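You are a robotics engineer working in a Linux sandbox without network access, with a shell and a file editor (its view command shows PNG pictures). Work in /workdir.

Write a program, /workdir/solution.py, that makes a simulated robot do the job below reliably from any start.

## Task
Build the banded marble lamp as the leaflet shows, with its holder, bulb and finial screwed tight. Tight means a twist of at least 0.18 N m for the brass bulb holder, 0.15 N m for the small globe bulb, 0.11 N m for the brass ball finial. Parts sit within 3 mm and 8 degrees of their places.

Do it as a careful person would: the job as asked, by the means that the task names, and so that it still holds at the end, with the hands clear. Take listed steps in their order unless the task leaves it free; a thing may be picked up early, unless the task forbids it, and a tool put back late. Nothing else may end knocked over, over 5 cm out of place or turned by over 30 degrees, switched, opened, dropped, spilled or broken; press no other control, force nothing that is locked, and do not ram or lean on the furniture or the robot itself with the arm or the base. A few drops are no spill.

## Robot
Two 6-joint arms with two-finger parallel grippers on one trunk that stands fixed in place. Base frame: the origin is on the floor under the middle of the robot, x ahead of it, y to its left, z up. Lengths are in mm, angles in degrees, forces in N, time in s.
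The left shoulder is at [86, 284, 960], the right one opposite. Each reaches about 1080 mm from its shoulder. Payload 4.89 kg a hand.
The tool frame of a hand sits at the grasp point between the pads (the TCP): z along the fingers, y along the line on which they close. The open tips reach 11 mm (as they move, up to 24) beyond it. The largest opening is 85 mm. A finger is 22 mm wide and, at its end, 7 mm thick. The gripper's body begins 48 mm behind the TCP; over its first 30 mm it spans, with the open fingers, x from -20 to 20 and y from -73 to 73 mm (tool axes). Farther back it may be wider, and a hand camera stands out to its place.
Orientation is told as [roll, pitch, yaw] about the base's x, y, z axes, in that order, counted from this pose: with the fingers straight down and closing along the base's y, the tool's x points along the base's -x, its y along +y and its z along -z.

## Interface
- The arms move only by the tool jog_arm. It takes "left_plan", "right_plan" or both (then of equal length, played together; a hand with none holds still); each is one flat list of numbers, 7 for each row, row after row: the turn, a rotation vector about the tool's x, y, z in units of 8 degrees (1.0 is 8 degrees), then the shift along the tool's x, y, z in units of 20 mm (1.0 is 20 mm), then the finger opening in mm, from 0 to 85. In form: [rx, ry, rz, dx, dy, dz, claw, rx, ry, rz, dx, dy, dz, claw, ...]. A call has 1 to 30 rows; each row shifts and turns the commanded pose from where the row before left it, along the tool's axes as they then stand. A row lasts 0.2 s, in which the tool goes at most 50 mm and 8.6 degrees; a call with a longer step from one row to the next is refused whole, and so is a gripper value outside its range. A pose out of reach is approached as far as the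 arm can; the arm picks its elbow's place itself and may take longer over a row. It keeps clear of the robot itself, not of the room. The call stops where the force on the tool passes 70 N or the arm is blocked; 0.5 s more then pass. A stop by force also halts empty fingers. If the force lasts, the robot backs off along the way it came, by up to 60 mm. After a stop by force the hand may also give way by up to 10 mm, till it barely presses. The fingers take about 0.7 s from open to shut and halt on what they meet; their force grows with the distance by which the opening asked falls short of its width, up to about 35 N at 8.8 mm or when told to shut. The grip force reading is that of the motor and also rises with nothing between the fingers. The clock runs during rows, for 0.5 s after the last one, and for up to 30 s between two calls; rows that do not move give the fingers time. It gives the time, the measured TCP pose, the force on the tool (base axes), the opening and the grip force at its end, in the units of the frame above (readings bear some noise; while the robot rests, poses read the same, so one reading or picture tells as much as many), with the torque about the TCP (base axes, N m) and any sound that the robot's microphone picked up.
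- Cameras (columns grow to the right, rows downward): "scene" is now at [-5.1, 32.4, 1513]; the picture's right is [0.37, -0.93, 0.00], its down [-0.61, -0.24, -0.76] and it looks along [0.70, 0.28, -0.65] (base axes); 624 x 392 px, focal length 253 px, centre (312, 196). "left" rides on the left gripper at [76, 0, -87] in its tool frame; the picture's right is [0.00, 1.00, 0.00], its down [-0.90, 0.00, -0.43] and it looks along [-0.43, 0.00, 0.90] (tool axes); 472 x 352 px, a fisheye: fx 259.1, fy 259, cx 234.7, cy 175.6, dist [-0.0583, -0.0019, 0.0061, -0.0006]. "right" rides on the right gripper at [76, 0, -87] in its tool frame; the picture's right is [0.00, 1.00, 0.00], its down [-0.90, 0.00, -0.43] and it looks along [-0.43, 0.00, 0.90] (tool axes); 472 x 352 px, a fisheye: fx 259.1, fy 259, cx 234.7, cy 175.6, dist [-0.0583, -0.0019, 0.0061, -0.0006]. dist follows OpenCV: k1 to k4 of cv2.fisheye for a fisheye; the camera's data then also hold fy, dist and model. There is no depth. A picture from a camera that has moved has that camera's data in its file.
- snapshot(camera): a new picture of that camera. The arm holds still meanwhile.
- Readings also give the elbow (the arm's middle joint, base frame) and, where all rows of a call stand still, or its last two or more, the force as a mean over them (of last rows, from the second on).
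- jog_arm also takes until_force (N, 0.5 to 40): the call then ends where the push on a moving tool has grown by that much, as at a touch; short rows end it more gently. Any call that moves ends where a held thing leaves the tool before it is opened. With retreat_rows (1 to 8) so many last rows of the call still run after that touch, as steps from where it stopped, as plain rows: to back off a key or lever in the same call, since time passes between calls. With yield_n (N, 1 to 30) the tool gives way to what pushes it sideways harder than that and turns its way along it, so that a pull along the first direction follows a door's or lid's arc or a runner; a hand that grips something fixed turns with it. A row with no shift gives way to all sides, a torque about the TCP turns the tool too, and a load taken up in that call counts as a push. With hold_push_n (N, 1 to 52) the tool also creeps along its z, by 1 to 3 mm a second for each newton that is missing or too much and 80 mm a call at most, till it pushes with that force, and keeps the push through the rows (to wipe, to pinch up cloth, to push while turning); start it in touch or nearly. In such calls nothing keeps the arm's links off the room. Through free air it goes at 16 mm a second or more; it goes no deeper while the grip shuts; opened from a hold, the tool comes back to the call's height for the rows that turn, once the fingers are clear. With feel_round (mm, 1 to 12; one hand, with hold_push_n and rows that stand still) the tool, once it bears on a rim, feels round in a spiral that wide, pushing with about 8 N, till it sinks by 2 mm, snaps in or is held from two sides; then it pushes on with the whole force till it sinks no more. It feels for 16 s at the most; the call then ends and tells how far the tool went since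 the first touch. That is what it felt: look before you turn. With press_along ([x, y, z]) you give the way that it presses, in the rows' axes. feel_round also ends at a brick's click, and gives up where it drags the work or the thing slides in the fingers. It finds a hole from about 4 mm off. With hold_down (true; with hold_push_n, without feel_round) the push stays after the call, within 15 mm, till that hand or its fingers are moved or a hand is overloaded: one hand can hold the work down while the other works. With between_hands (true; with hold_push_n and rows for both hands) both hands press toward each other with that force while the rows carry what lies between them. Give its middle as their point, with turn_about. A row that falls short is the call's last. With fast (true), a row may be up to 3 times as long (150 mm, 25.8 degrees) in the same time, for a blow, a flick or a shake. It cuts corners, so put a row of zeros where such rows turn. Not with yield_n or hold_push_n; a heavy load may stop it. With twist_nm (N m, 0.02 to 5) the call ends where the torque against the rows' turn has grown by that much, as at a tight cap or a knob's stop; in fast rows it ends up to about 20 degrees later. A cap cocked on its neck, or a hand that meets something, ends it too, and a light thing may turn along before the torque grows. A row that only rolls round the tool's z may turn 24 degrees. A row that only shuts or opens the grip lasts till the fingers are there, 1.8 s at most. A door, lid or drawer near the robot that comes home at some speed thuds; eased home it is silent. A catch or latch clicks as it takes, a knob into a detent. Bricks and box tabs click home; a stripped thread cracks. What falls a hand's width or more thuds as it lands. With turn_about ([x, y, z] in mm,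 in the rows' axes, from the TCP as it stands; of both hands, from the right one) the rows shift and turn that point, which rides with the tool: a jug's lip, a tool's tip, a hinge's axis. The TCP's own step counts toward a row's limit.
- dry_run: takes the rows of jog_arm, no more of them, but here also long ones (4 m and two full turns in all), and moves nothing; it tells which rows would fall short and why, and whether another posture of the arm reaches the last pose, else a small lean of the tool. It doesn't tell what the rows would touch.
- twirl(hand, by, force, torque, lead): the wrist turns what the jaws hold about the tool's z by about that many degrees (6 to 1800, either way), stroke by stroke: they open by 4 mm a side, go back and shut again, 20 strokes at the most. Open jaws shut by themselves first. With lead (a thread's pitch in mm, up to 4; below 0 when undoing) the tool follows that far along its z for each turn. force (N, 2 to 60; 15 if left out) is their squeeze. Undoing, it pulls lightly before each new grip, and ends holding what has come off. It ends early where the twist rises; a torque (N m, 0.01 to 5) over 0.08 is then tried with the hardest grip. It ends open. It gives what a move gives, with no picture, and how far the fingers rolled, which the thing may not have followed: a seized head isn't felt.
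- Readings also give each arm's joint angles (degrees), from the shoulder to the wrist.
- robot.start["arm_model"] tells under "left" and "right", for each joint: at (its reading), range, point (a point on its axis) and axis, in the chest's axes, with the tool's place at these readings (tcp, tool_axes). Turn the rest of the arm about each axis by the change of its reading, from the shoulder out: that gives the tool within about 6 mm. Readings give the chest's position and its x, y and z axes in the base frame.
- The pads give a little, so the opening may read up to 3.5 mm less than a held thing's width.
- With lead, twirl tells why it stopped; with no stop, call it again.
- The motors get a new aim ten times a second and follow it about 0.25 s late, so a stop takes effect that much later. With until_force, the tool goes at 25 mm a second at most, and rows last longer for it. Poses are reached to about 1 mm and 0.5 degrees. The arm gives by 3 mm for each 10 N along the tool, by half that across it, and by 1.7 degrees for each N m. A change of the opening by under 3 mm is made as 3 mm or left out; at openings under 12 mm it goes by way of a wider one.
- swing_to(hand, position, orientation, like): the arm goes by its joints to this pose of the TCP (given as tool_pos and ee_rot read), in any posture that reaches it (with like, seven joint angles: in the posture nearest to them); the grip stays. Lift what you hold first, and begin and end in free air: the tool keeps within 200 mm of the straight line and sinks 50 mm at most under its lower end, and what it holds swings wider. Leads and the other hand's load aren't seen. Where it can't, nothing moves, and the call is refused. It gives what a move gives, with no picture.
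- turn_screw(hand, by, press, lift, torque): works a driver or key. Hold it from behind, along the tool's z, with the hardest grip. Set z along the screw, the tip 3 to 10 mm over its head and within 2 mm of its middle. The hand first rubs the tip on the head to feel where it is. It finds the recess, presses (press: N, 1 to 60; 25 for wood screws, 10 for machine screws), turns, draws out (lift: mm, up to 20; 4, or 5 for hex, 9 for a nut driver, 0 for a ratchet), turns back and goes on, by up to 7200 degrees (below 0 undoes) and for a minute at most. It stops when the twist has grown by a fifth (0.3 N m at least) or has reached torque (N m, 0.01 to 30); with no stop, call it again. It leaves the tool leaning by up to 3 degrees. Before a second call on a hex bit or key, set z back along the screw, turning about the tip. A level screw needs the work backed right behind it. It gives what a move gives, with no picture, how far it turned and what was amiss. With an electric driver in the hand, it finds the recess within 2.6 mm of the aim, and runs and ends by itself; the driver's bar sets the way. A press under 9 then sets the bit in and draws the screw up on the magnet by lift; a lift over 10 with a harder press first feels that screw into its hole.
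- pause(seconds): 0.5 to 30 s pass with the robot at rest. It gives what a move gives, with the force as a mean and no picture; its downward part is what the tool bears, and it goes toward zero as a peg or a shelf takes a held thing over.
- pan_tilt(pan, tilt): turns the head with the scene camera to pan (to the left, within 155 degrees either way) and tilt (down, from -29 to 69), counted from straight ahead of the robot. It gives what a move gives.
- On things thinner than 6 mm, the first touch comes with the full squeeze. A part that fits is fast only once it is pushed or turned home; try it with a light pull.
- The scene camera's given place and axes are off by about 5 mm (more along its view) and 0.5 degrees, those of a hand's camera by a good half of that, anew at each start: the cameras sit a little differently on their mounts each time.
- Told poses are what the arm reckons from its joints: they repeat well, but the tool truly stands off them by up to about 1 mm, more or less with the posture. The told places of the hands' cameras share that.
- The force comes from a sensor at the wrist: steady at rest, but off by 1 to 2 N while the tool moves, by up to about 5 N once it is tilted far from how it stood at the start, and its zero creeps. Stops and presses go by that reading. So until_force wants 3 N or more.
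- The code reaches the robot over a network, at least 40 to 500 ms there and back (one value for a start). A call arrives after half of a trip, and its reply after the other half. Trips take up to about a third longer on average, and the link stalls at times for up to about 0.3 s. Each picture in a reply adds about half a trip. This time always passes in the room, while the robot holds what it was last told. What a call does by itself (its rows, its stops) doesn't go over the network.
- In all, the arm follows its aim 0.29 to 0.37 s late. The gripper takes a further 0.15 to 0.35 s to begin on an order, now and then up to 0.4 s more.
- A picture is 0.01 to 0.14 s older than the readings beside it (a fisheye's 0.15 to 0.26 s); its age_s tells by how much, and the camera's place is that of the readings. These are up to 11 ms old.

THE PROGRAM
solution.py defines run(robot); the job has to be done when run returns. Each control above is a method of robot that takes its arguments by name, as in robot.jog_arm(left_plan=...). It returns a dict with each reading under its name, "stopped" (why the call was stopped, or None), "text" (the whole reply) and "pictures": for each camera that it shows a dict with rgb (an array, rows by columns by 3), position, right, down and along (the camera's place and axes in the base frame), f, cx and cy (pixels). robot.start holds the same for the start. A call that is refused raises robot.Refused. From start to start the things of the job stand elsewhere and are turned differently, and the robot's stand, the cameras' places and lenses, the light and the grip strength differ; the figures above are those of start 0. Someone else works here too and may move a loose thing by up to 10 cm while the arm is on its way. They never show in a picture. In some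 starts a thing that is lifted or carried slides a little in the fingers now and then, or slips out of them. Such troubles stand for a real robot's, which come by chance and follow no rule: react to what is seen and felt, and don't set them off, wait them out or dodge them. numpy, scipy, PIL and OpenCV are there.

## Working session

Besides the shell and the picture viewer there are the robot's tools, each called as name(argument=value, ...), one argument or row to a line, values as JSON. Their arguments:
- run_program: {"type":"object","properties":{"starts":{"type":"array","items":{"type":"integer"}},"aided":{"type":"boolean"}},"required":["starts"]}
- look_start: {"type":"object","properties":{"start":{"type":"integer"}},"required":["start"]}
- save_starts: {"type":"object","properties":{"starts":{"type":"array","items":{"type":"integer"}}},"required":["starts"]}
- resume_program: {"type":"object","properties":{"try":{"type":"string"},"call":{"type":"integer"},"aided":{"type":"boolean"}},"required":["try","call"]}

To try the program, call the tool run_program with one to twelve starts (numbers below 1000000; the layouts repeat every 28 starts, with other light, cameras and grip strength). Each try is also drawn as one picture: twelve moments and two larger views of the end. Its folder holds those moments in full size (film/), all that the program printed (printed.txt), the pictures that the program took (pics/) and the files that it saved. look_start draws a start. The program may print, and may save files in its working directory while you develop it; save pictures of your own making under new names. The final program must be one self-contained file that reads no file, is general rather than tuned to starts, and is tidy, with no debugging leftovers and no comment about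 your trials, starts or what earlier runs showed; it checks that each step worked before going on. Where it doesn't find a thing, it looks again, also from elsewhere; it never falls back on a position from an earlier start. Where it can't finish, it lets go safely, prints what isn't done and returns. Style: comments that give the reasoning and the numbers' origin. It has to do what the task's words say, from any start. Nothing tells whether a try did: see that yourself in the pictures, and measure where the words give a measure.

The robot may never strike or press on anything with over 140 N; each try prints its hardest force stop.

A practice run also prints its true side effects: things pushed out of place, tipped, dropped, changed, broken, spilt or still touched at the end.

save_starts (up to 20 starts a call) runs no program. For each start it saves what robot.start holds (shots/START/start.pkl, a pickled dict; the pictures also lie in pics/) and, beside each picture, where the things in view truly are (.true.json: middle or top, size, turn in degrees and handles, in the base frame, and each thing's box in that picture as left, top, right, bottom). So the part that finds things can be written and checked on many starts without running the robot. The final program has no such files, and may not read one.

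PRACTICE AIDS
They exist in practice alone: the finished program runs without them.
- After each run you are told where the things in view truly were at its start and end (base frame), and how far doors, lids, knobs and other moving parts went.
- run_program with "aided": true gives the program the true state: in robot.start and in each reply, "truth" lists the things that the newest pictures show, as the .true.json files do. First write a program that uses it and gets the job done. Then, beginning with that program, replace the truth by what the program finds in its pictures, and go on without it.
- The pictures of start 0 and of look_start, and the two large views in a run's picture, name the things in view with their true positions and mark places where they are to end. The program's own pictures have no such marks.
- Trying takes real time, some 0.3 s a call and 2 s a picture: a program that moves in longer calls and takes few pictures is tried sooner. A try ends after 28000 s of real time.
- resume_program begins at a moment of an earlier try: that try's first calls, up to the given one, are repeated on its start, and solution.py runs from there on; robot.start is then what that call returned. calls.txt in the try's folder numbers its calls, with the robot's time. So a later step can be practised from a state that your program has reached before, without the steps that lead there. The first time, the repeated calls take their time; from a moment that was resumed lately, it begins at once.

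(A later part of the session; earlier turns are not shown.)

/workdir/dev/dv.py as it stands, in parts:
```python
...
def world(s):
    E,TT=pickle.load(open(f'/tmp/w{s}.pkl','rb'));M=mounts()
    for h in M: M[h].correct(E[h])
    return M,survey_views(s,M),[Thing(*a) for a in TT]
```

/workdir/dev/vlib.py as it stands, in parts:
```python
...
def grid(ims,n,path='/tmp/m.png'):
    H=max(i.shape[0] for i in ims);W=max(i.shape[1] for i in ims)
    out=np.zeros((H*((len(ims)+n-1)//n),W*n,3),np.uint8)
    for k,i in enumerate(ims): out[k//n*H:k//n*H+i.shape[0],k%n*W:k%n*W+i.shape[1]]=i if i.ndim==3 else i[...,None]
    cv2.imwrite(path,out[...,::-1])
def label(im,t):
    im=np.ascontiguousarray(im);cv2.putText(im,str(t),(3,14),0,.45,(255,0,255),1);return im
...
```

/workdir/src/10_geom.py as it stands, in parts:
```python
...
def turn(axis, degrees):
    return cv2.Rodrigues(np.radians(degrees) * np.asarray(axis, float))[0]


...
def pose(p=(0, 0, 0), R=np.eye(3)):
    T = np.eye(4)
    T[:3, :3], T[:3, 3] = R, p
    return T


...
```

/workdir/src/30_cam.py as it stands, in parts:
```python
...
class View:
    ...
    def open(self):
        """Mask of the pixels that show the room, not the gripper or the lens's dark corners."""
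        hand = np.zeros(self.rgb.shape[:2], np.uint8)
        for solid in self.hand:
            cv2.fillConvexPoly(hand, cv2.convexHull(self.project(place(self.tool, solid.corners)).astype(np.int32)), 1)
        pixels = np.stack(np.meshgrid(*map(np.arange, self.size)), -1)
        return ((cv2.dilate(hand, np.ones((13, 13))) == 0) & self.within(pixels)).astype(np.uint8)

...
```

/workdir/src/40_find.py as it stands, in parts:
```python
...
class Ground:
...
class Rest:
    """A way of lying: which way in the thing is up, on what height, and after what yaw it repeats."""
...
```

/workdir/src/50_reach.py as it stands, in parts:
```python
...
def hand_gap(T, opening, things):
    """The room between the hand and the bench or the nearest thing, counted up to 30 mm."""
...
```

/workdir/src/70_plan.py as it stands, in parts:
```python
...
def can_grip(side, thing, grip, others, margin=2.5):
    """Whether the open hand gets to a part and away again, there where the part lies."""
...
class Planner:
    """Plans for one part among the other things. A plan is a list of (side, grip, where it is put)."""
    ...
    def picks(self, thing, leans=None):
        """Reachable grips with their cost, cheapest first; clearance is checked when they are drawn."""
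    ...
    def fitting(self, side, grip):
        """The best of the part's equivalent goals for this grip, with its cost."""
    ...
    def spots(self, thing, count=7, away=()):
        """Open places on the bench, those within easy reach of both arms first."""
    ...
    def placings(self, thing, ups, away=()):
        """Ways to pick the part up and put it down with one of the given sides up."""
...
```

```bash
cd /workdir; cat src/70_plan.py; cat dev/dv.py dev/t17.py dev/t11.py dev/vlib.py
```

```text
# ======================================================================================
# Choosing grips, and regrips where one grip cannot both pick a part up and fit it
# ======================================================================================

LEAN = 90 / 7  # grips are tried in steps of this about the line on which the fingers close
HOVER = 55.0  # height of the last look over a grip: the fingertips then clear all small parts


class Step:
    """One picture of the leaflet. Heights are those of the part's underside over the foot's.

    seat: where it ends; meets: where it first touches its partner; clears: from where on it
    can move sideways. leans: the usable grips, best first. aside: how far it is held back
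    so that the camera sees the partner past it.
    """

    def __init__(self, kind, seat, meets, leans, yaws, aside=0.0, clears=None):
        self.kind, self.seat, self.meets, self.leans, self.yaws, self.aside = kind, seat, meets, leans, yaws, aside
        self.clears = (meets if clears is None else clears) + 18

    def goals(self, base):
        return [base @ pose(self.seat * UP, turn(UP, yaw)) for yaw in self.yaws]

    def stand_off(self, seated):
        """The tool's pose for the look before fitting, from its pose with the part seated."""
        return shifted(seated, (self.meets + 18 - self.seat) * UP - self.aside * unit(seated[:3, 0] * [1, 1, 0]))


SQUARE, ROUND = range(0, 360, 90), range(0, 360, 30)
# On the rod the hand leans by 39 degrees or more: the rod then passes the palm, and the camera
# looks straight down on the part. For the lowest block it leans more, to keep the camera off the rod.
STEPS = [
    Step('short block', 22, ROD_TOP, (3, 4), SQUARE, 50),
    Step('band', 54, ROD_TOP, (3, 4), SQUARE, 42),
    Step('thin block', 60, ROD_TOP, (3, 4), SQUARE, 42),
    Step('band', 72, ROD_TOP, (3, 4), SQUARE, 42),
    Step('thin block', 78, ROD_TOP, (3, 4), SQUARE, 42),
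    Step('band', 90, ROD_TOP, (3, 4, 2), SQUARE, 42),
    Step('tall block', 96, ROD_TOP, (3, 4, 2), SQUARE, 55),
    Step('saddle', 140, ROD_TOP, (0, 1, 2, -1), SQUARE, 50),
    Step('holder', 146, ROD_TOP, (0,), ROUND, 25),
    Step('bulb', 169, 186, (0,), ROUND, 25),
    Step('harp', 146, 164, (0,), (0, 180), clears=245),
    Step('shade', 162, 177, (0, 1, -1, 2), range(30, 390, 60), clears=276),
    Step('finial', 264, 276, (0,), ROUND, 25),
]

# Where each part is pinched: the height on its axis, and its width there.
PINCH = {'foot': (125, 12), 'short block': (26, 48), 'band': (3, 43), 'thin block': (6, 40), 'tall block': (38, 52),
         'saddle': (3, 32), 'holder': (30, 30), 'bulb': (GLOBE, 45), 'finial': (KNOB, 27), 'harp': (110, 21), 'shade': (99, 2)}


def pinches(thing):
    """Points and closing directions, in the part's frame."""
    centre, up = PINCH[thing.kind][0] * UP, thing.T[2, :3]
    if thing.kind == 'shade':  # by its wall, clear of the spokes
        return [(centre + SHADE_RADIUS * heading(a), heading(a)) for a in range(0, 360, 30) if a % 120]
    if thing.kind == 'harp':  # off square, so that the camera sees both legs
        return [(centre, heading(a)) for a in (65, 115)]
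    if thing.kind in ('holder', 'bulb', 'finial'):
        if abs(up[2]) > 0.8:
            return [(centre, heading(a)) for a in range(0, 180, 30)]
        return [(20 * UP if thing.kind == 'holder' else centre, unit(cross(up, UP)))]
    return [(centre, Y)] if thing.kind == 'saddle' else [(centre, X), (centre, Y)]


class Grip:
    def __init__(self, G, lean, width):
        self.G, self.lean, self.width = G, lean, width  # G: the tool's pose in the part's frame
        self.opening = min(85.0, max(width + 14, 24))


def grips(thing):
    """Grips from above the bench, each as deep as the part's underside allows."""
    shape, up, width = thing.shape, thing.T[2, :3], PINCH[thing.kind][1]
    # A plate that leans on something is gripped above its own underside, whatever is beneath it.
    normal = np.sign(up[2]) * UP if abs(up[2]) > 0.75 else up
    floor = (shape.corners @ normal).min() + 1.5
    if thing.kind == 'band' and thing.T[2, 3] > TABLE + BOARD + 5:  # on its peg there is room below
        floor -= 4.5
    tip = fingertip(width)
    pad = np.array([(x, 0, tip - z) for x in (-PAD_HALF, 0, PAD_HALF) for z in (0, 8, 18, 30)])
    across = np.arange(0, 45, 0.5)
    for centre, line_of_closing in pinches(thing):
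        for axis, lean in itertools.product((line_of_closing, -line_of_closing), range(-13, 15)):
            R = turn(axis, lean * LEAN) @ np.column_stack([cross(UP, axis), axis, -UP])
            if abs(axis @ up) > 0.6 or R[:, 2] @ up > -0.42:
                continue
            G = pose(centre - (tip - 10) * R[:, 2], R)
            G = shifted(G, max(0, floor - (place(G, pad) @ normal).min()) * normal)
            found = width
            if thing.kind in ('short block', 'tall block'):  # tapered: the widest place under the pad counts
                inside = shape.distance((place(G, pad)[:, None] + across[:, None] * axis).reshape(-1, 3)) < 0
                found = 2 * across[inside.reshape(len(pad), -1).any(0)].max(initial=0)
            yield Grip(G, lean, found)


def hover_over(T):
    """Above a gripping pose, along the pads."""
    return shifted(T, HOVER * unit(UP - T[2, 1] * T[:3, 1]))


def backed(T, by=55.0):
    return shifted(T, -by * T[:3, 2])


def but(things, *left_out):
    return [thing for thing in things if thing not in left_out]


def can_grip(side, thing, grip, others, margin=2.5):
    """Whether the open hand gets to a part and away again, there where the part lies."""
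    T = thing.T @ grip.G
    if joints(side, hover_over(T)) is None or joints(side, T) is None:
        return False
    near = [other for other in others if other.kind != 'peg board' or thing.kind != 'band']
    return (free(side, T, grip.opening, near, margin)
            and hand_gap(T, grip.opening, others + [thing] * (thing.kind != 'shade')) > 0.5
            and all(free(side, pose_, grip.opening, others, margin) for pose_ in between(T, hover_over(T), 28)))


def lifts_off(thing, others):
    """Whether nothing lies on the part."""
    return all(load_gap(Thing(thing.kind, shifted(thing.T, lift * UP)), others) > -2.5 for lift in (6, 12, 20)
               if thing.kind != 'harp')


class Planner:
    """Plans for one part among the other things. A plan is a list of (side, grip, where it is put)."""

    def __init__(self, others, bench, step=None, base=None):
        self.others, self.bench, self.step, self.base = others, bench, step, base
        self.fittings, self.tries = {}, 0

    def picks(self, thing, leans=None):
        """Reachable grips with their cost, cheapest first; clearance is checked when they are drawn."""
        options = []
        for grip in grips(thing):
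            for side in SIDES if leans is None or grip.lean in leans else ():
                T = thing.T @ grip.G
                q = joints(side, T)
                if q is not None:
                    # With the camera under the hand, or the hand very flat, there is little to see by.
                    options.append((strain(q) + (T[2, 0] < -0.1) + (T[2, 2] > -0.6), side, grip))
        return sorted(options, key=lambda option: option[0])

    def fitting(self, side, grip):
        """The best of the part's equivalent goals for this grip, with its cost."""
        key = side, grip.G.round(1).tobytes()
        if key not in self.fittings:
            step, options = self.step, []
            for goal in step.goals(self.base):
                T = goal @ grip.G
                poses = [T, step.stand_off(T), backed(T), shifted(T, (step.clears - step.seat) * UP)]
                angles = [joints(side, pose_) for pose_ in poses]
                if all(q is not None for q in angles):
                    # Twirling needs room for the roll to go either way.
                    roll = abs(angles[0][5]) / 60 if step.yaws is ROUND else 0
                    options.append((max(map(strain, angles)) + roll, goal, poses))
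            self.fittings[key] = next(((cost, goal) for cost, goal, poses in sorted(options, key=lambda o: o[0])
                                       if all(free(side, T, grip.opening, self.others, 0.5) for T in poses)), None)
        return self.fittings[key]

    def direct(self, thing):
        best = np.inf, None
        for cost, side, grip in self.picks(thing, self.step.leans):
            cost += 0.7 * self.step.leans.index(grip.lean)
            if cost < best[0] and can_grip(side, thing, grip, self.others) and self.fitting(side, grip):
                more, goal = self.fitting(side, grip)
                best = min(best, (cost + more, [(side, grip, goal)]), key=lambda option: option[0])
        return best[1]

    def spots(self, thing, count=7, away=()):
        """Open places on the bench, those within easy reach of both arms first."""
        room = room_map(self.bench, self.others)
        cells = np.argwhere(room[::4, ::4] > min(thing.shape.radius, SHADE_RADIUS) + 18) * 4
        places = np.column_stack([GRID_LOW + CELL * cells, np.zeros(len(cells))])
        reach = np.sort([np.linalg.norm((places - shoulder(side))[:, :2], axis=1) for side in SIDES], axis=0)
        worth = np.minimum(room[tuple(cells.T)], 120) - np.maximum(reach[0] - 800, 0) - 0.25 * np.maximum(reach[1] - 840, 0)
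        for point, distance in away:
            worth -= np.maximum(distance - np.linalg.norm((places - point)[:, :2], axis=1), 0)
        found = []
        while len(found) < count and worth.max(initial=-np.inf) > -300:
            found.append(places[worth.argmax()])
            worth[np.linalg.norm(places - found[-1], axis=1) < 70] = -np.inf
        return found

    def placings(self, thing, ups, away=()):
        """Ways to pick the part up and put it down with one of the given sides up."""
        picks = [option for option in self.picks(thing) if can_grip(option[1], thing, option[2], self.others)]
        spots = self.spots(thing, away=away) if picks else ()
        for up in ups:
            rest = Rest(thing.kind, up, 360).T
            options = []
            for cost, side, grip in picks:
                tool = rest @ grip.G
                if abs(tool[2, 1]) < 0.3 and tool[2, 2] < -0.42 and hand_gap(tool, grip.width, []) > 0.5:
                    options.append((cost + 2 * (1 + tool[2, 2]) + (tool[2, 0] < -0.1), side, grip))
            options.sort(key=lambda option: option[0])
            for spot, off in itertools.product(spots, (0, 45, -45, 90, -90, 135, -135, 180)):
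                for _, side, grip in options[:5]:
                    yaw = bearing(spot - shoulder(side)) + off + 20 - bearing(cross(UP, (rest @ grip.G)[:3, 1]))
                    there = Thing(thing.kind, shifted(turned(rest, turn(UP, yaw), np.zeros(3)), spot))
                    if can_grip(side, there, grip, self.others, 8) and joints(side, backed(there.T @ grip.G)) is not None:
                        yield side, grip, there
                        break

    def plan(self, thing, regrips):
        if not regrips:
            return self.direct(thing)
        up = thing.T[2, :3]
        ups = [UP] if regrips == 1 else [UP] + SIDEWAYS.get(thing.kind, lambda up: [])(up)
        for each in ups:
            for side, grip, there in itertools.islice(self.placings(thing, [each]), 16 if regrips == 1 else 8):
                rest = self.plan(there, regrips - 1)
                if rest:
                    return [(side, grip, there.T)] + rest
        return None


def lying(degrees):
    return lambda up: [tipped(degrees, unit(up * [1, 1, 0] + 1e-3 * X))]


def on_a_side(degrees):
    return lambda up: [tipped(degrees, heading(yaw)) for yaw in SQUARE]


# The sides on which a part can be laid on its way to standing upright.
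SIDEWAYS = {'holder': lying(90), 'finial': lying(83), 'bulb': lying(78), 'short block': on_a_side(104), 'tall block': on_a_side(82)}


def footprint(thing):
    return cv2.convexHull(cell_of(place(thing.T, thing.shape.corners))[:, ::-1].astype(np.int32))


def room_map(bench, things):
    """For each cell, the distance to the nearest thing or to the bench's edge."""
    bare = bench.copy()
    for thing in things:
        cv2.fillConvexPoly(bare, footprint(thing), 0)
    return CELL * cv2.distanceTransform(bare, cv2.DIST_L2, 5)


"""dev helpers: load src modules, load logs"""
import glob,pickle,json,time,sys
exec(''.join(open(f).read() for f in sorted(glob.glob('/workdir/src/*.py'))))
from vlib import grid,label,face,plane
np.set_printoptions(precision=2,suppress=True,linewidth=200)
KIND={'marble lamp foot':'foot','short marble block':'short block','brass band':'band','thin marble block':'thin block','tall marble block':'tall block','harp saddle':'saddle','brass lamp harp':'harp','small lampshade':'shade','brass bulb holder':'holder','small globe bulb':'bulb','brass ball finial':'finial','oak parts stand':'stand','oak peg board':'peg board'}
def truth(s):
    T={}
    for c in ('scene','left','right'):
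        for t in json.load(open(f'/workdir/shots/{s%28}/pics/000_{c}.true.json'))['things']: T[(t['name'],tuple(t['centre']))]=t
    return [dict(t,kind=KIND[t['name']]) for t in T.values() if t['name'] in KIND]
def mounts(): return {'left':Mount(),'right':Mount()}
def survey_views(s,M,run='007'):
    return [View(p,h,pose(*T),w,M[h]) for h,T,w,p in pickle.load(open(f'/workdir/runs/{run}_start{s}/log.pkl','rb'))]
def overlay(v,things,k=3,box=None,hand=False,others=None):
    im=cv2.resize(v.rgb,None,fx=k,fy=k,interpolation=cv2.INTER_CUBIC)
    for t in things:
        P,_=v.contour(t,things if others is None else others)
        for u in v.project(P): cv2.circle(im,tuple(((u+.5)*k-.5).round().astype(int).tolist()),1 if k>3 else 0,(255,0,0),-1)
    if hand:
        for s in v.hand:
            c=s.corners; P=np.vstack([line(a,b,4,True) for a,b in itertools.combinations(c,2)])
            cv2.polylines(im,[cv2.convexHull((v.project(place(v.tool,P))*k).astype(np.int32))],True,(0,255,255))
    if box is not None:
        u=v.project(np.array(box[0],float))*k;r=int(box[1]*k)
        im=cv2.getRectSubPix(im,(2*r,2*r),(float(round(u[0]))+.5,float(round(u[1]))+.5))
    return im
def lying(kind,c,az,tilt,level=True):
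    R=turn(UP,az)@turn(Y,tilt);return Thing(kind,pose(np.array(c)-R@SHAPES[kind].middle,R),level)
def true_things(s,kinds=('foot','short block','tall block','thin block','band','shade','peg board','stand')):
    out=[]
    for t in truth(s):
        if t['kind'] in kinds:
            R=turn(UP,t['yaw']);out.append(Thing(t['kind'],pose([*t['centre'][:2],t['foot_top_z'][0]],R)))
    return out
def close_views(M):
    return [(n,t,View(p,h,pose(*T),85,M[h])) for n,h,t,p,T in pickle.load(open('/workdir/runs/005_start0/log.pkl','rb'))[6:]]
def gauge(v,o,u,w,x0,x1,z0,z1,k,step=10):
    a=x0+(np.arange(int((x1-x0)*k))+.5)/k;b=z1-(np.arange(int((z1-z0)*k))+.5)/k
    m=v.project(o+a[None,:,None]*u+b[:,None,None]*w).astype(np.float32)
    im=cv2.remap(v.rgb,m[...,0],m[...,1],cv2.INTER_CUBIC);g=im.copy()
    for x in range(-200,200,step): cv2.line(g,(int((x-x0)*k),0),(int((x-x0)*k),2000),(255,0,255) if x%50==0 else (0,0,255))
    for z in range(-200,200,step): cv2.line(g,(0,int((z1-z)*k)),(2000,int((z1-z)*k)),(255,0,255) if z%50==0 else (0,0,255));cv2.putText(im,str(z),(0,int((z1-z)*k)),0,.4,(255,255,255))
    return cv2.addWeighted(im,.8,g,.2,0)
def world(s):
    E,TT=pickle.load(open(f'/tmp/w{s}.pkl','rb'));M=mounts()
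    for h in M: M[h].correct(E[h])
    return M,survey_views(s,M),[Thing(*a) for a in TT]
from dv import *
M,V,TH=world(0);bench=Ground(V).bench
foot=[t for t in TH if t.kind=='foot'][0];foot.T=pose((740,90,740),turn(UP,0));lamp=[foot]
for st in STEPS:
    if st.kind=='harp':
        sd=[t for t in TH if t.kind=='stand'][0];TH.append(Thing('harp',sd.T@pose((SOCKET_X,0,12))))
    t=[t for t in TH if t.kind==st.kind and t not in lamp][0];t0=time.time()
    base=foot.T
    P=Planner(but(TH,t),bench,st,base)
    for k in range(3):
        p=P.plan(t,k)
        if p:break
    print(st.kind,f'{time.time()-t0:.1f}s',p and [(s,g.lean,g.width,T[:3,3].round()) for s,g,T in p])
    t.T=p[-1][2] if p else st.goals(base)[0];lamp.append(t)
from dv import *
for s in map(int,sys.argv[1:]):
    M=mounts();V=survey_views(s,M);t0=time.time();calibrate([],V,(5,4,2));G=Ground(V);TR=truth(s);TH=[]
    take_stock(G,TH);t1=time.time();calibrate([t for t in TH if t.kind!='leaflet'],V,(2,1.5))
    o=[]
    for t in TH:
        if t.kind=='leaflet':continue
        a=min([a for a in TR if a['kind']==t.kind],key=lambda a:np.linalg.norm(t.middle-a['centre']));e=t.middle-a['centre']
        if t.kind=='peg board':e[2]=0
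        tl=angle(t.T[:3,2],UP)-a['tilt']
        if np.linalg.norm(e)>2 or abs(tl)>3 or t.score<.55:o.append(f'{t.kind} {t.score:.2f} {e.round(1)} {tl:.0f}')
    print(s,f'{t1-t0:.0f}+{time.time()-t1:.0f}s','MISSING',missing(TH),*o,sep=' | ')
    pickle.dump(({h:M[h].error for h in M},[(t.kind,t.T,t.level) for t in TH]),open(f'/tmp/w{s}.pkl','wb'))
import numpy as np, cv2, pickle, json
def project(p,P):
    P=np.asarray(P,float);d=P-p['position']
    x=d@p['right'];y=d@p['down'];z=d@p['along']
    if p.get('model')=='fisheye':
        r=np.hypot(x,y)+1e-9;th=np.arctan2(r,z);k=p['dist'];t2=th*th
        td=th*(1+t2*(k[0]+t2*(k[1]+t2*(k[2]+t2*k[3]))))
        return np.stack([p['cx']+p['f']*td*x/r,p['cy']+p['fy']*td*y/r],-1)
    return np.stack([p['cx']+p['f']*x/z,p['cy']+p['f']*y/z],-1)
def plane(p,c,u,v,w,h,res):
    a=(np.arange(int(w/res))+.5)*res-w/2;b=(np.arange(int(h/res))+.5)*res-h/2
    P=np.array(c,float)+a[None,:,None]*np.array(u,float)+b[:,None,None]*np.array(v,float)
    m=project(p,P).astype(np.float32)
    return cv2.remap(p['rgb'],m[...,0],m[...,1],cv2.INTER_CUBIC)
def face(p,t,w,h,res):
    a=np.array(t,float)-p['position'];a/=np.linalg.norm(a)
    r=np.cross(a,[0,0,1.]);r/=np.linalg.norm(r);d=np.cross(a,r)
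    return plane(p,t,r,d,w,h,res)
def grid(ims,n,path='/tmp/m.png'):
    H=max(i.shape[0] for i in ims);W=max(i.shape[1] for i in ims)
    out=np.zeros((H*((len(ims)+n-1)//n),W*n,3),np.uint8)
    for k,i in enumerate(ims): out[k//n*H:k//n*H+i.shape[0],k%n*W:k%n*W+i.shape[1]]=i if i.ndim==3 else i[...,None]
    cv2.imwrite(path,out[...,::-1])
def label(im,t):
    im=np.ascontiguousarray(im);cv2.putText(im,str(t),(3,14),0,.45,(255,0,255),1);return im
def loadpic(path):
    p=json.load(open(path[:-4]+'.json'))
    p={k:(np.array(v) if isinstance(v,list) else v) for k,v in p.items()};p['rgb']=cv2.imread(path)[...,::-1].copy();return p
```

View /workdir/start0/pics/000_scene.png

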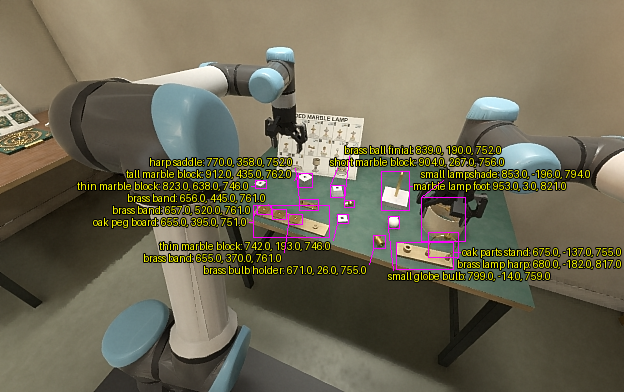

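```bash
cd /workdir/dev; ls /tmp/w*.pkl; cat e4.py e5.py xlib.py; python3 - <<'E'
import pickle
from vlib import *
L=pickle.load(open('/workdir/runs/005_start0/log.pkl','rb'))
print([(l[0],l[1]) for l in L])
grid([label(l[3]['rgb'].copy(),l[0]) for l in L[6:18]],4)
E
```

```text
/tmp/w0.pkl
/tmp/w1.pkl
/tmp/w10.pkl
/tmp/w11.pkl
/tmp/w2.pkl
/tmp/w3.pkl
/tmp/w4.pkl
/tmp/w5.pkl
/tmp/w6.pkl
/tmp/w7.pkl
/tmp/w8.pkl
/tmp/w9.pkl
VIEWS=[('left',(700,660,1040),(0,0,0)),('left',(800,620,1040),(0,-10,-70)),('left',(870,420,1040),(0,-8,0)),('left',(700,400,1040),(0,0,0)),('left',(790,300,1040),(0,-5,90)),('left',(820,170,1040),(0,-10,-10)),('left',(680,150,1040),(0,0,0)),('left',(600,520,1060),None),
('right',(680,60,1040),(0,0,0)),('right',(830,-30,1040),(0,-18,15)),('right',(790,-60,1040),(0,-12,-80)),('right',(680,-200,1040),(0,0,0)),('right',(860,-230,1040),(0,-8,0)),('right',(790,-280,1040),(0,0,80))]
def run(robot):
    x=X(robot);t0=time.time();log=[]
    go(x,'right',[600,-400,1060],rpy(0,0,0))
    for h,p,r in VIEWS:
        ok=go(x,h,p,rpy(*(r or (0,0,0))),fast=True,still=2)
        if r and ok: log.append((h,x.pose(h),x.last[h+'_grip_width'],x.snap(h)))
    pickle.dump(log,open('log.pkl','wb'))
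    E=[]
    p0=x.pose('right')[0]
    for d in (0,0,0.3,0.3,0.3,0.3,-.3,-.3,-.3,-.3,5,-5,5,-5):
        x.jog('right',[[0,0,0,d/20,0,0,85],[0]*6+[85]]);p,R=x.pose('right');E.append(np.round(R.T@(p-p0),1).tolist())
    print(E)
    print('real',t0%10000,time.time()-t0)
def run(robot):
    x=X(robot);log=[];h='left';UP=np.array([0,0,1.])
    F=np.array([706,72,0.]);base=762
    def pic(tag): log.append((tag,h,x.pose(h),x.last[h+'_grip_width'],x.snap(h)))
    go(x,'right',[560,-450,1060],rpy(0,0,0))
    # name, xy, yaw, bottom z, height, width, apex above bottom, az at pick
    parts=[('short',(847,402),9,740,32,48,14,9-90),('band',(733,449),-87,758,6,43,-4,3),('thin',(785,238),-144,740,12,40,1.5,-54),('band',(729,524),-87,758,6,43,-4,3),
      ('thin',(932,309),47,740,12,40,1.5,-43),('band',(726,599),-87,758,6,43,-4,3),('tall',(868,149),70,740,44,52,25,-110)]
    for name,c,yaw,z0,H,w,ap,az in parts:
        th=38;R=tool(az,th);c=np.array([*c,z0])
        apex=np.array([-11,0,tip(w)]);d=np.array([np.cos(np.radians(az)),np.sin(np.radians(az)),0])
        p=c+UP*ap-2*d-R@apex
        off=R.T@(c-p)
        op=min(85,w+22)
        go(x,h,[*x.cmd[h][0][:2],960],x.cmd[h][1])
        if not go(x,h,[*p[:2],960],R,g=op,fast=True):continue
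        x.move(h,p+UP*45,still=1);pic(name+' pre')
        x.move(h,p,step=15,still=1);x.move(h,p,g=0,still=2);x.st(h,name+' grasp');pic(name+' grasp')
        x.move(h,p+UP*30,step=10,still=3);x.st(h,'lift')
        x.move(h,[*p[:2],960])
        R=tool(0,th)
        at=lambda z,dx=0:F+[dx,0,z]-R@off
        go(x,h,at(925,-45),R,still=2);pic(name+' beside')
        x.move(h,at(908),step=15,still=2);pic(name+' over')
        for k in range(4):
            x.move(h,at(base-5),step=5,until_force=5)
            pb=x.pose(h)[0]+x.pose(h)[1]@off;x.st(h,f'down bottom={np.round(pb,1)}')
            if pb[2]<base+6:break
            pic(name+' stuck')
            r=x.jog(h,[[0]*6+[0]]*3,hold_push_n=8,feel_round=3,press_along=list(R.T@-UP))
            pb=x.pose(h)[0]+x.pose(h)[1]@off;x.st(h,f'feel bottom={np.round(pb,1)}')
            F[:2]=pb[:2]
        x.move(h,x.cmd[h][0],g=w+18,still=2)
        x.move(h,x.cmd[h][0]-R[:,2]*70,still=1);pic(name+' done')
        t=[t for t in x.r.snapshot(camera=h)['truth'] if np.hypot(*(np.array(t['centre'][:2])-F[:2]))<20]
        print('   ',[(a['name'][:9],a['centre'],a['yaw']) for a in t][-3:]); 
        F[:2]=[a for a in t if 'foot' in a['name']][0]['centre'][:2]
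        base+=H
        pickle.dump(log,open('log.pkl','wb'))
    go(x,h,[*x.cmd[h][0][:2],1000],x.cmd[h][1])
import numpy as np, cv2, time, json, pickle
from scipy.spatial.transform import Rotation as Rot
R0=np.diag([-1.,1.,-1.])
def rpy(r,p,y): return Rot.from_euler('xyz',[r,p,y],degrees=True).as_matrix()@R0
def to_rpy(R): return Rot.from_matrix(R@R0).as_euler('xyz',degrees=True)
def rv(v): return Rot.from_rotvec(np.radians(v)).as_matrix()
def look(along, down):
    """tool axes so that camera looks along `along` with picture-down about `down`"""
    a=np.array(along,float);a/=np.linalg.norm(a)
    d=np.array(down,float);d-=a*(a@d);d/=np.linalg.norm(d)
    r=np.cross(d,a)
    C=np.array([[0,1,0],[-0.9033,0,-0.429],[-0.429,0,0.9033]]).T
    return np.column_stack([r,d,a])@C.T
CAM=np.array([76.,0,-87.])
class X:
    def __init__(s,robot):
        s.r=robot; s.last=robot.start; s.cmd={h:s.pose(h) for h in('left','right')}; s.grip={h:min(85,robot.start[h+'_grip_width']) for h in('left','right')}
    def pose(s,h): return np.array(s.last[h+'_tool_pos']), rpy(*s.last[h+'_ee_rot'])
    def rows(s,p0,Ra,p1,Rb,g,step=45,rstep=8):
        w=Rot.from_matrix(Ra.T@Rb).as_rotvec(degrees=True)
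        n=int(max(1,np.ceil(np.linalg.norm(p1-p0)/step),np.ceil(np.linalg.norm(w)/rstep)))
        out=[];R=Ra
        for i in range(n):
            out.append(list(w/n/8)+list(R.T@(p1-p0)/n/20)+[g]); R=R@rv(w/n)
        return out
    def jog(s,h,rows,**k):
        for i in range(0,len(rows),30):
            s.last=s.r.jog_arm(**{h+'_plan':[float(v) for r in rows[i:i+30] for v in r]},**k)
            p,R=s.cmd[h]
            for r in rows[i:i+30]: p,R=p+R@np.array(r[3:6])*20,R@rv(np.array(r[:3])*8)
            s.cmd[h]=(p,R)
            if s.last['stopped'] or 'hold_push_n' in k or 'yield_n' in k: s.cmd[h]=s.pose(h)
            if s.last['stopped']: print('  STOP',s.last['stopped'][:150]);break
        return s.last
    def move(s,h,p,R=None,g=None,step=45,rstep=8,still=0,**k):
        p0,Ra=s.cmd[h]
        if g is not None:s.grip[h]=g
        R=Ra if R is None else R
        rows=s.rows(p0,Ra,np.array(p,float),R,s.grip[h],step,rstep)+[[0]*6+[s.grip[h]]]*still
        s.jog(h,rows,**k)
        p1,R1=s.pose(h)
        pass
        return s.last
    def cam_to(s,h,c,along,down,**k):
        R=look(along,down); return s.move(h,np.array(c)-R@CAM,R,**k)
    def snap(s,c):
        r=s.r.snapshot(camera=c); return r['pictures'][c]
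    def st(s,h,tag=''):
        L=s.last;print(f'{L["time_s"]:.0f}s',tag,L[h+'_tool_pos'],L[h+'_ee_rot'],'F',L[h+'_contact_force'],'T',L[h+'_torque'],'w',L[h+'_grip_width'],L[h+'_gripper_force'],{k:v for k,v in L.items() if not any(k.startswith(a) for a in('left_','right_','chest','head','time','text','truth','pictures','stopped','left joints','right joints'))} or '')
def tip(w): return np.interp(w,[0,12,30,43,56,70,85],[24.4,24.5,23.8,22.6,20.1,16.5,11.3])
def tool(az,tilt):
    """tilt>0: camera above, tool points toward az"""
    d=np.array([np.cos(np.radians(az)),np.sin(np.radians(az)),0]);up=np.array([0,0,1.]);t=np.radians(tilt)
    z=np.sin(t)*d-np.cos(t)*up;x=np.cos(t)*d+np.sin(t)*up
    return np.column_stack([x,np.cross(z,x),z])
[('leaf', 'left'), ('leaf', 'left'), ('leaf', 'left'), ('leaf', 'left'), ('leaf', 'left'), ('leaf', 'left'), ('tall', 'left'), ('tall', 'left'), ('short', 'left'), ('saddle', 'left'), ('saddle', 'left'), ('thin', 'left'), ('finial', 'left'), ('finial', 'left'), ('band', 'left'), ('band', 'left'), ('peg', 'left'), ('holder', 'right'), ('holder', 'right'), ('bulb', 'right'), ('foot', 'right'), ('foot', 'right'), ('shade', 'right'), ('shade', 'right'), ('harp', 'right'), ('harp', 'right'), ('stand', 'right')]
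```

View /tmp/m.png

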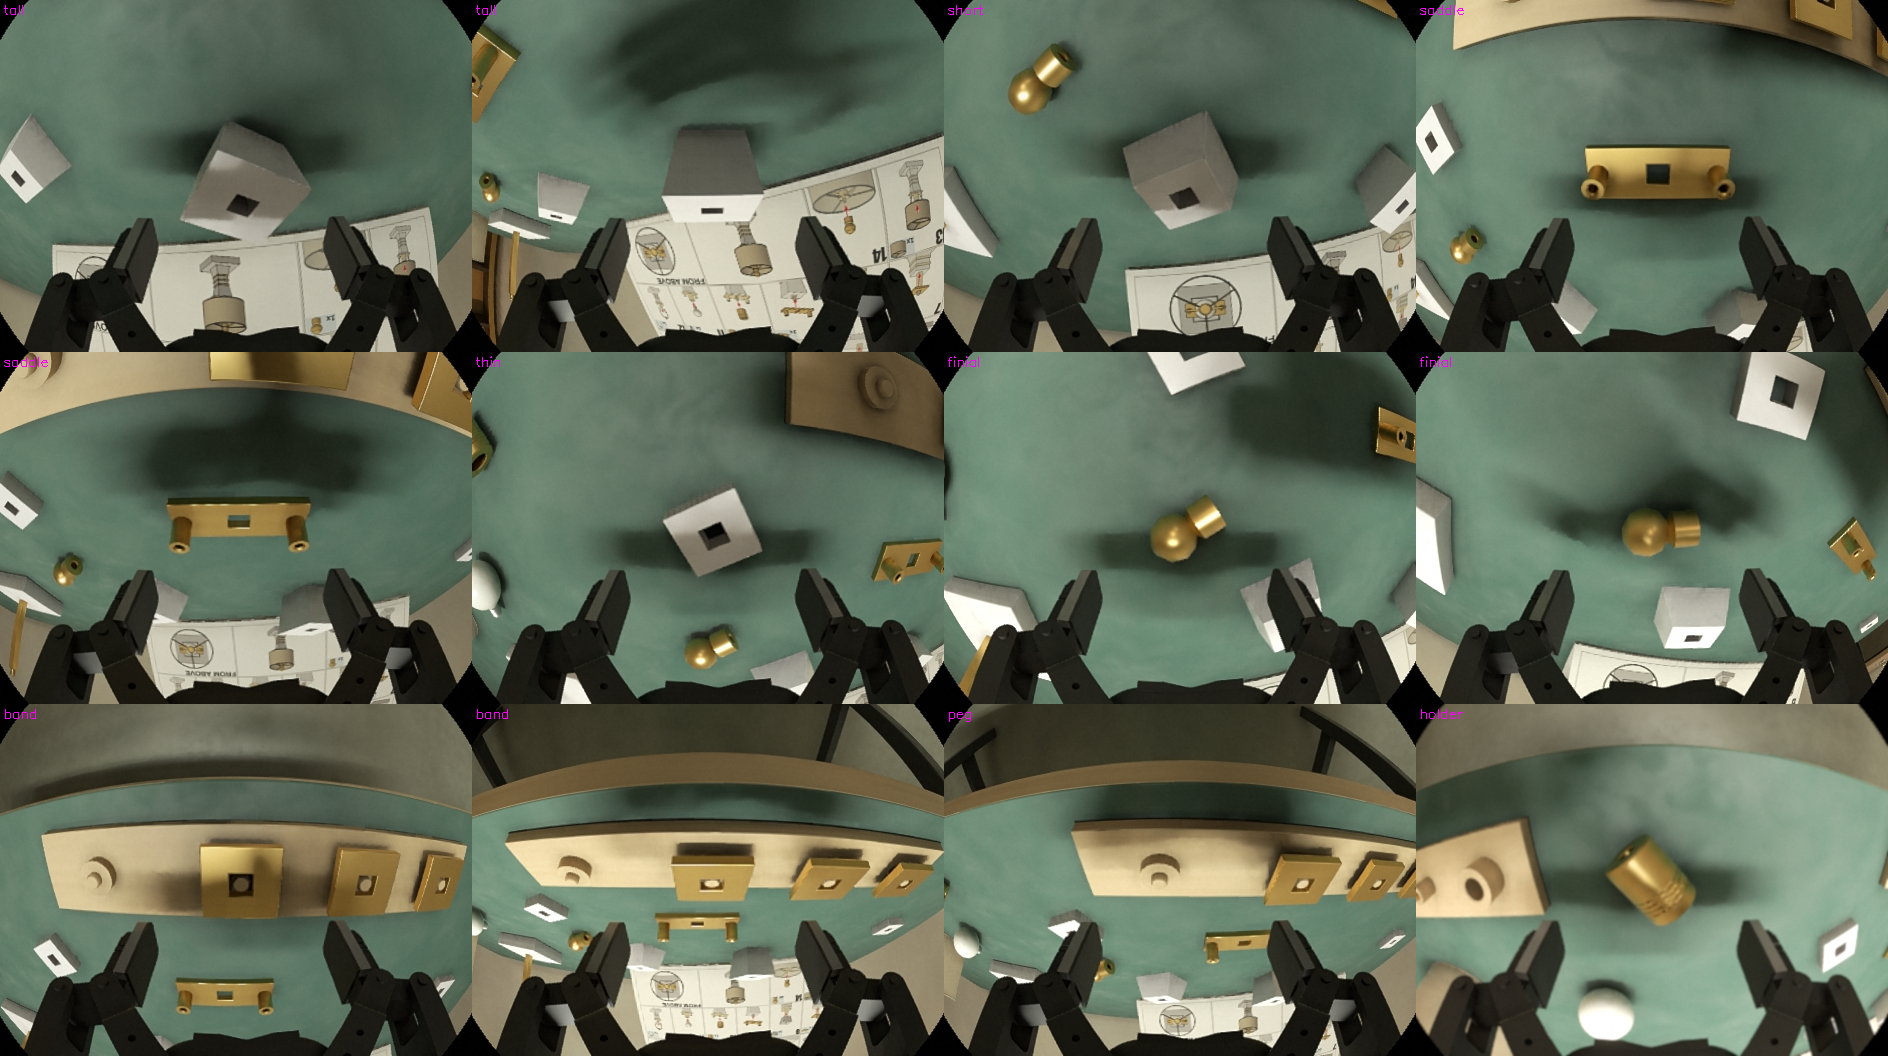

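```bash
cd /workdir/dev; python3 - <<'E'
import pickle
from vlib import *
L=pickle.load(open('/workdir/runs/005_start0/log.pkl','rb'))
grid([label(l[3]['rgb'].copy(),l[0]) for l in L[18:27]+L[1:4]],4)
E
```

```text
(no output)
```

View /tmp/m.png

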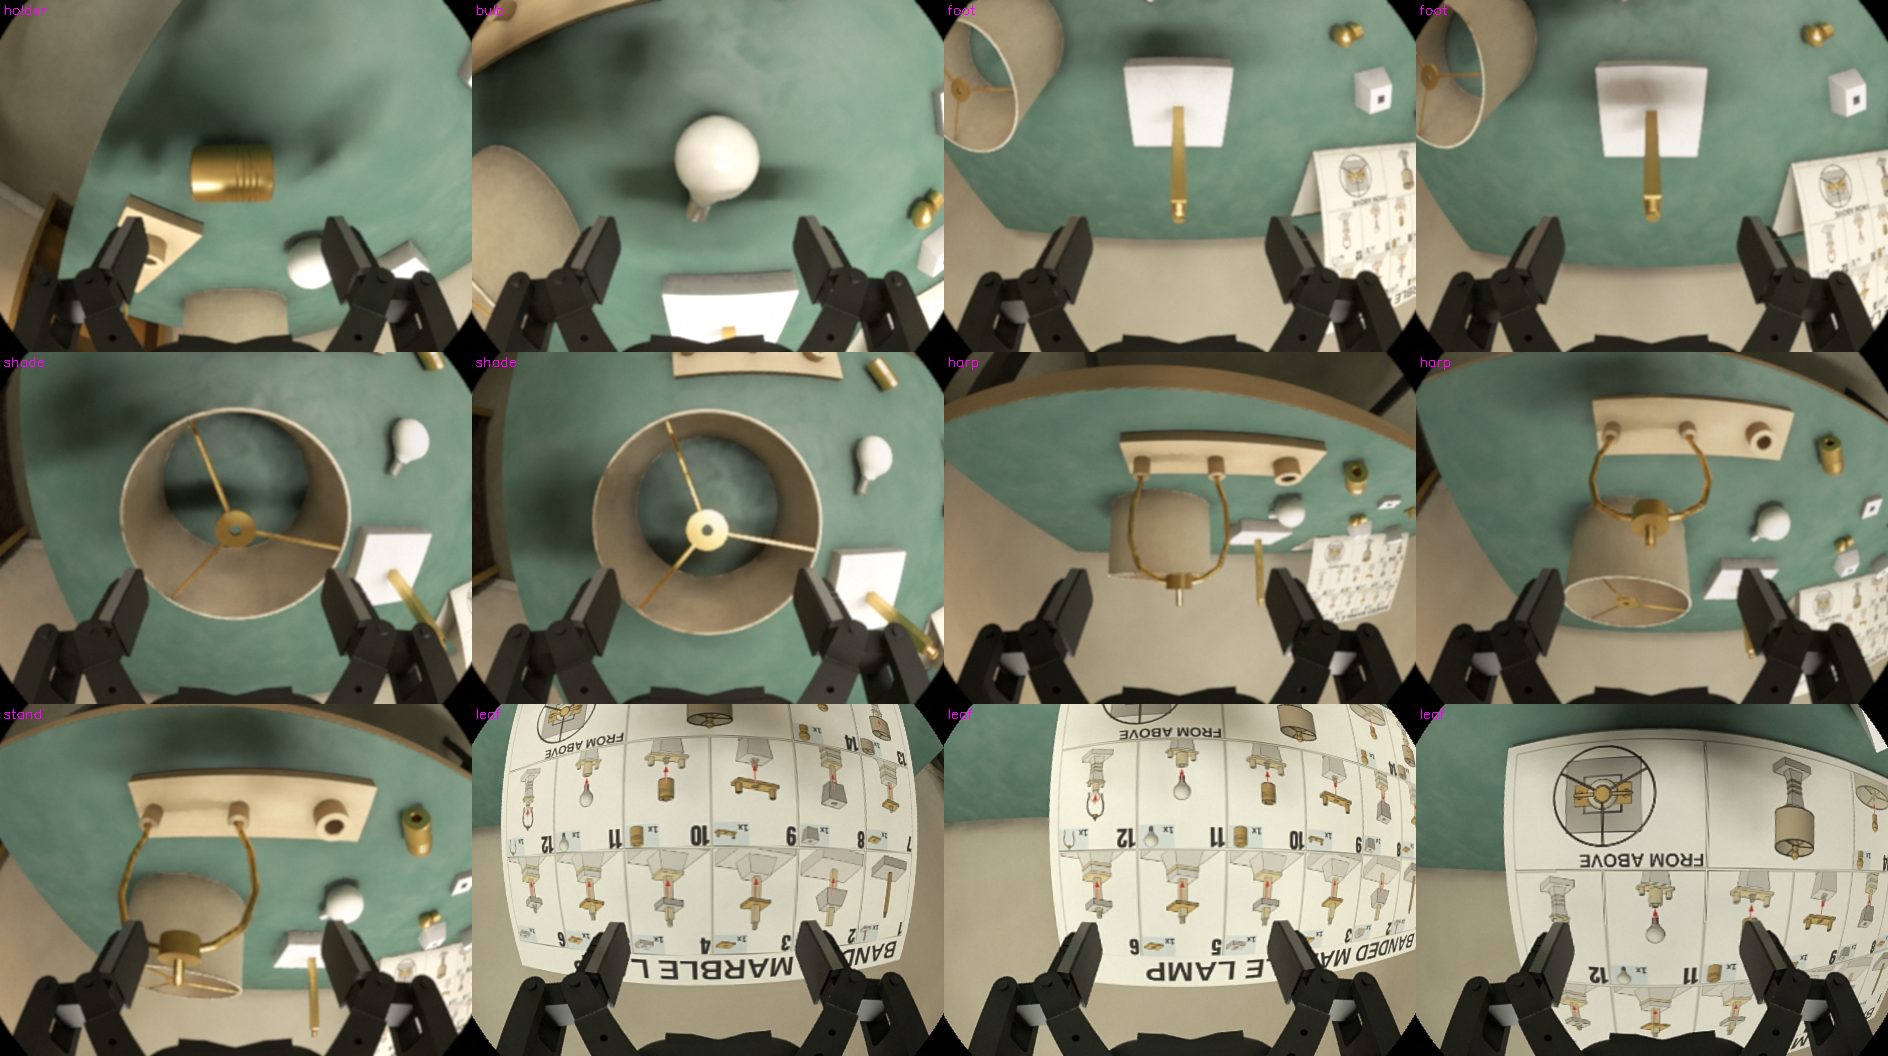

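```bash
cd /workdir/dev; cat > t18.py <<'E'
from dv import *
M,V,TH=world(0);bench=Ground(V).bench
foot=[t for t in TH if t.kind=='foot'][0];foot.T=pose((740,90,740),turn(UP,0));lamp=[foot]
for kind in ('holder','finial'):
    st=[s for s in STEPS if s.kind==kind][0]
    t=[t for t in TH if t.kind==kind][0]
    P=Planner(but(TH,t),bench,st,foot.T)
    pk=P.picks(t);print(kind,t.T[2,:3],len(pk),[(s,g.lean) for c,s,g in pk if can_grip(s,t,g,P.others)])
    rest=Rest(kind,UP,360).T
    for c,s,g in pk:
        if can_grip(s,t,g,P.others):
            tool=rest@g.G;print(s,g.lean,tool[2,:3].round(2),round(hand_gap(tool,g.width,[]),1))
    print(P.spots(t))
    for side,grip,there in itertools.islice(P.placings(t,[UP]),3):
        print(side,grip.lean,there.T[:3,3],[(s,g.lean,can_grip(s,there,g,P.others),P.fitting(s,g) is not None) for c,s,g in P.picks(there,(0,))][:5])
E
python3 t18.py
```

```text
holder [ 1.  0. -0.] 38 [('left', -6), ('left', -5), ('left', -4), ('left', 7), ('right', 7), ('right', -5), ('right', -6), ('right', -4), ('left', 4), ('right', 4), ('left', 5), ('right', 5), ('left', 6), ('right', 6)]
left -6 [-0.97 -0.   -0.22] -58.2
left -5 [-0.9  -0.   -0.43] -30.6
left -4 [-0.78 -0.   -0.62] -0.7
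left 7 [ 1.  0. -0.] -43.0
right 7 [ 1.  0. -0.] -43.0
right -5 [-0.9  -0.   -0.43] -30.6
right -6 [-0.97 -0.   -0.22] -58.2
right -4 [-0.78 -0.   -0.62] -0.7
left 4 [ 0.78  0.   -0.62] 5.2
right 4 [ 0.78  0.   -0.62] 5.2
left 5 [ 0.9   0.   -0.43] 4.5
right 5 [ 0.9   0.   -0.43] 4.5
left 6 [ 0.97  0.   -0.22] -20.2
right 6 [ 0.97  0.   -0.22] -20.2
[array([ 720., -350.,    0.]), array([760., -90.,   0.]), array([650., 180.,   0.]), array([ 790., -360.,    0.]), array([ 670., -300.,    0.]), array([ 860., -370.,    0.]), array([ 740., -280.,    0.])]
finial [0.99 0.   0.12] 14 [('left', -6), ('left', 7), ('left', 8), ('left', -5), ('left', -8), ('left', -7), ('left', 6), ('left', 5)]
left -6 [-0.97 -0.   -0.22] -51.7
left 7 [ 1.  0. -0.] -36.5
left 8 [0.97 0.   0.22] -65.7
left -5 [-0.9  -0.   -0.43] -23.9
left -8 [-0.97 -0.    0.22] -102.2
left -7 [-1. -0. -0.] -75.5
left 6 [ 0.97  0.   -0.22] -13.7
left 5 [ 0.9   0.   -0.43] 11.2
[array([ 720., -350.,    0.]), array([760., -90.,   0.]), array([650., 180.,   0.]), array([ 790., -360.,    0.]), array([ 670., -300.,    0.]), array([ 860., -370.,    0.]), array([830., 200.,   0.])]
left 5 [650. 180. 740.] [('left', 0, True, True), ('right', 0, True, False), ('left', 0, True, True), ('right', 0, True, False), ('right', 0, True, False)]
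left 5 [650. 180. 740.] [('left', 0, True, True), ('right', 0, True, False), ('left', 0, True, True), ('left', 0, True, True), ('right', 0, True, False)]
left 5 [650. 180. 740.] [('left', 0, True, True), ('right', 0, True, False), ('left', 0, True, True), ('right', 0, True, False), ('left', 0, True, True)]
```

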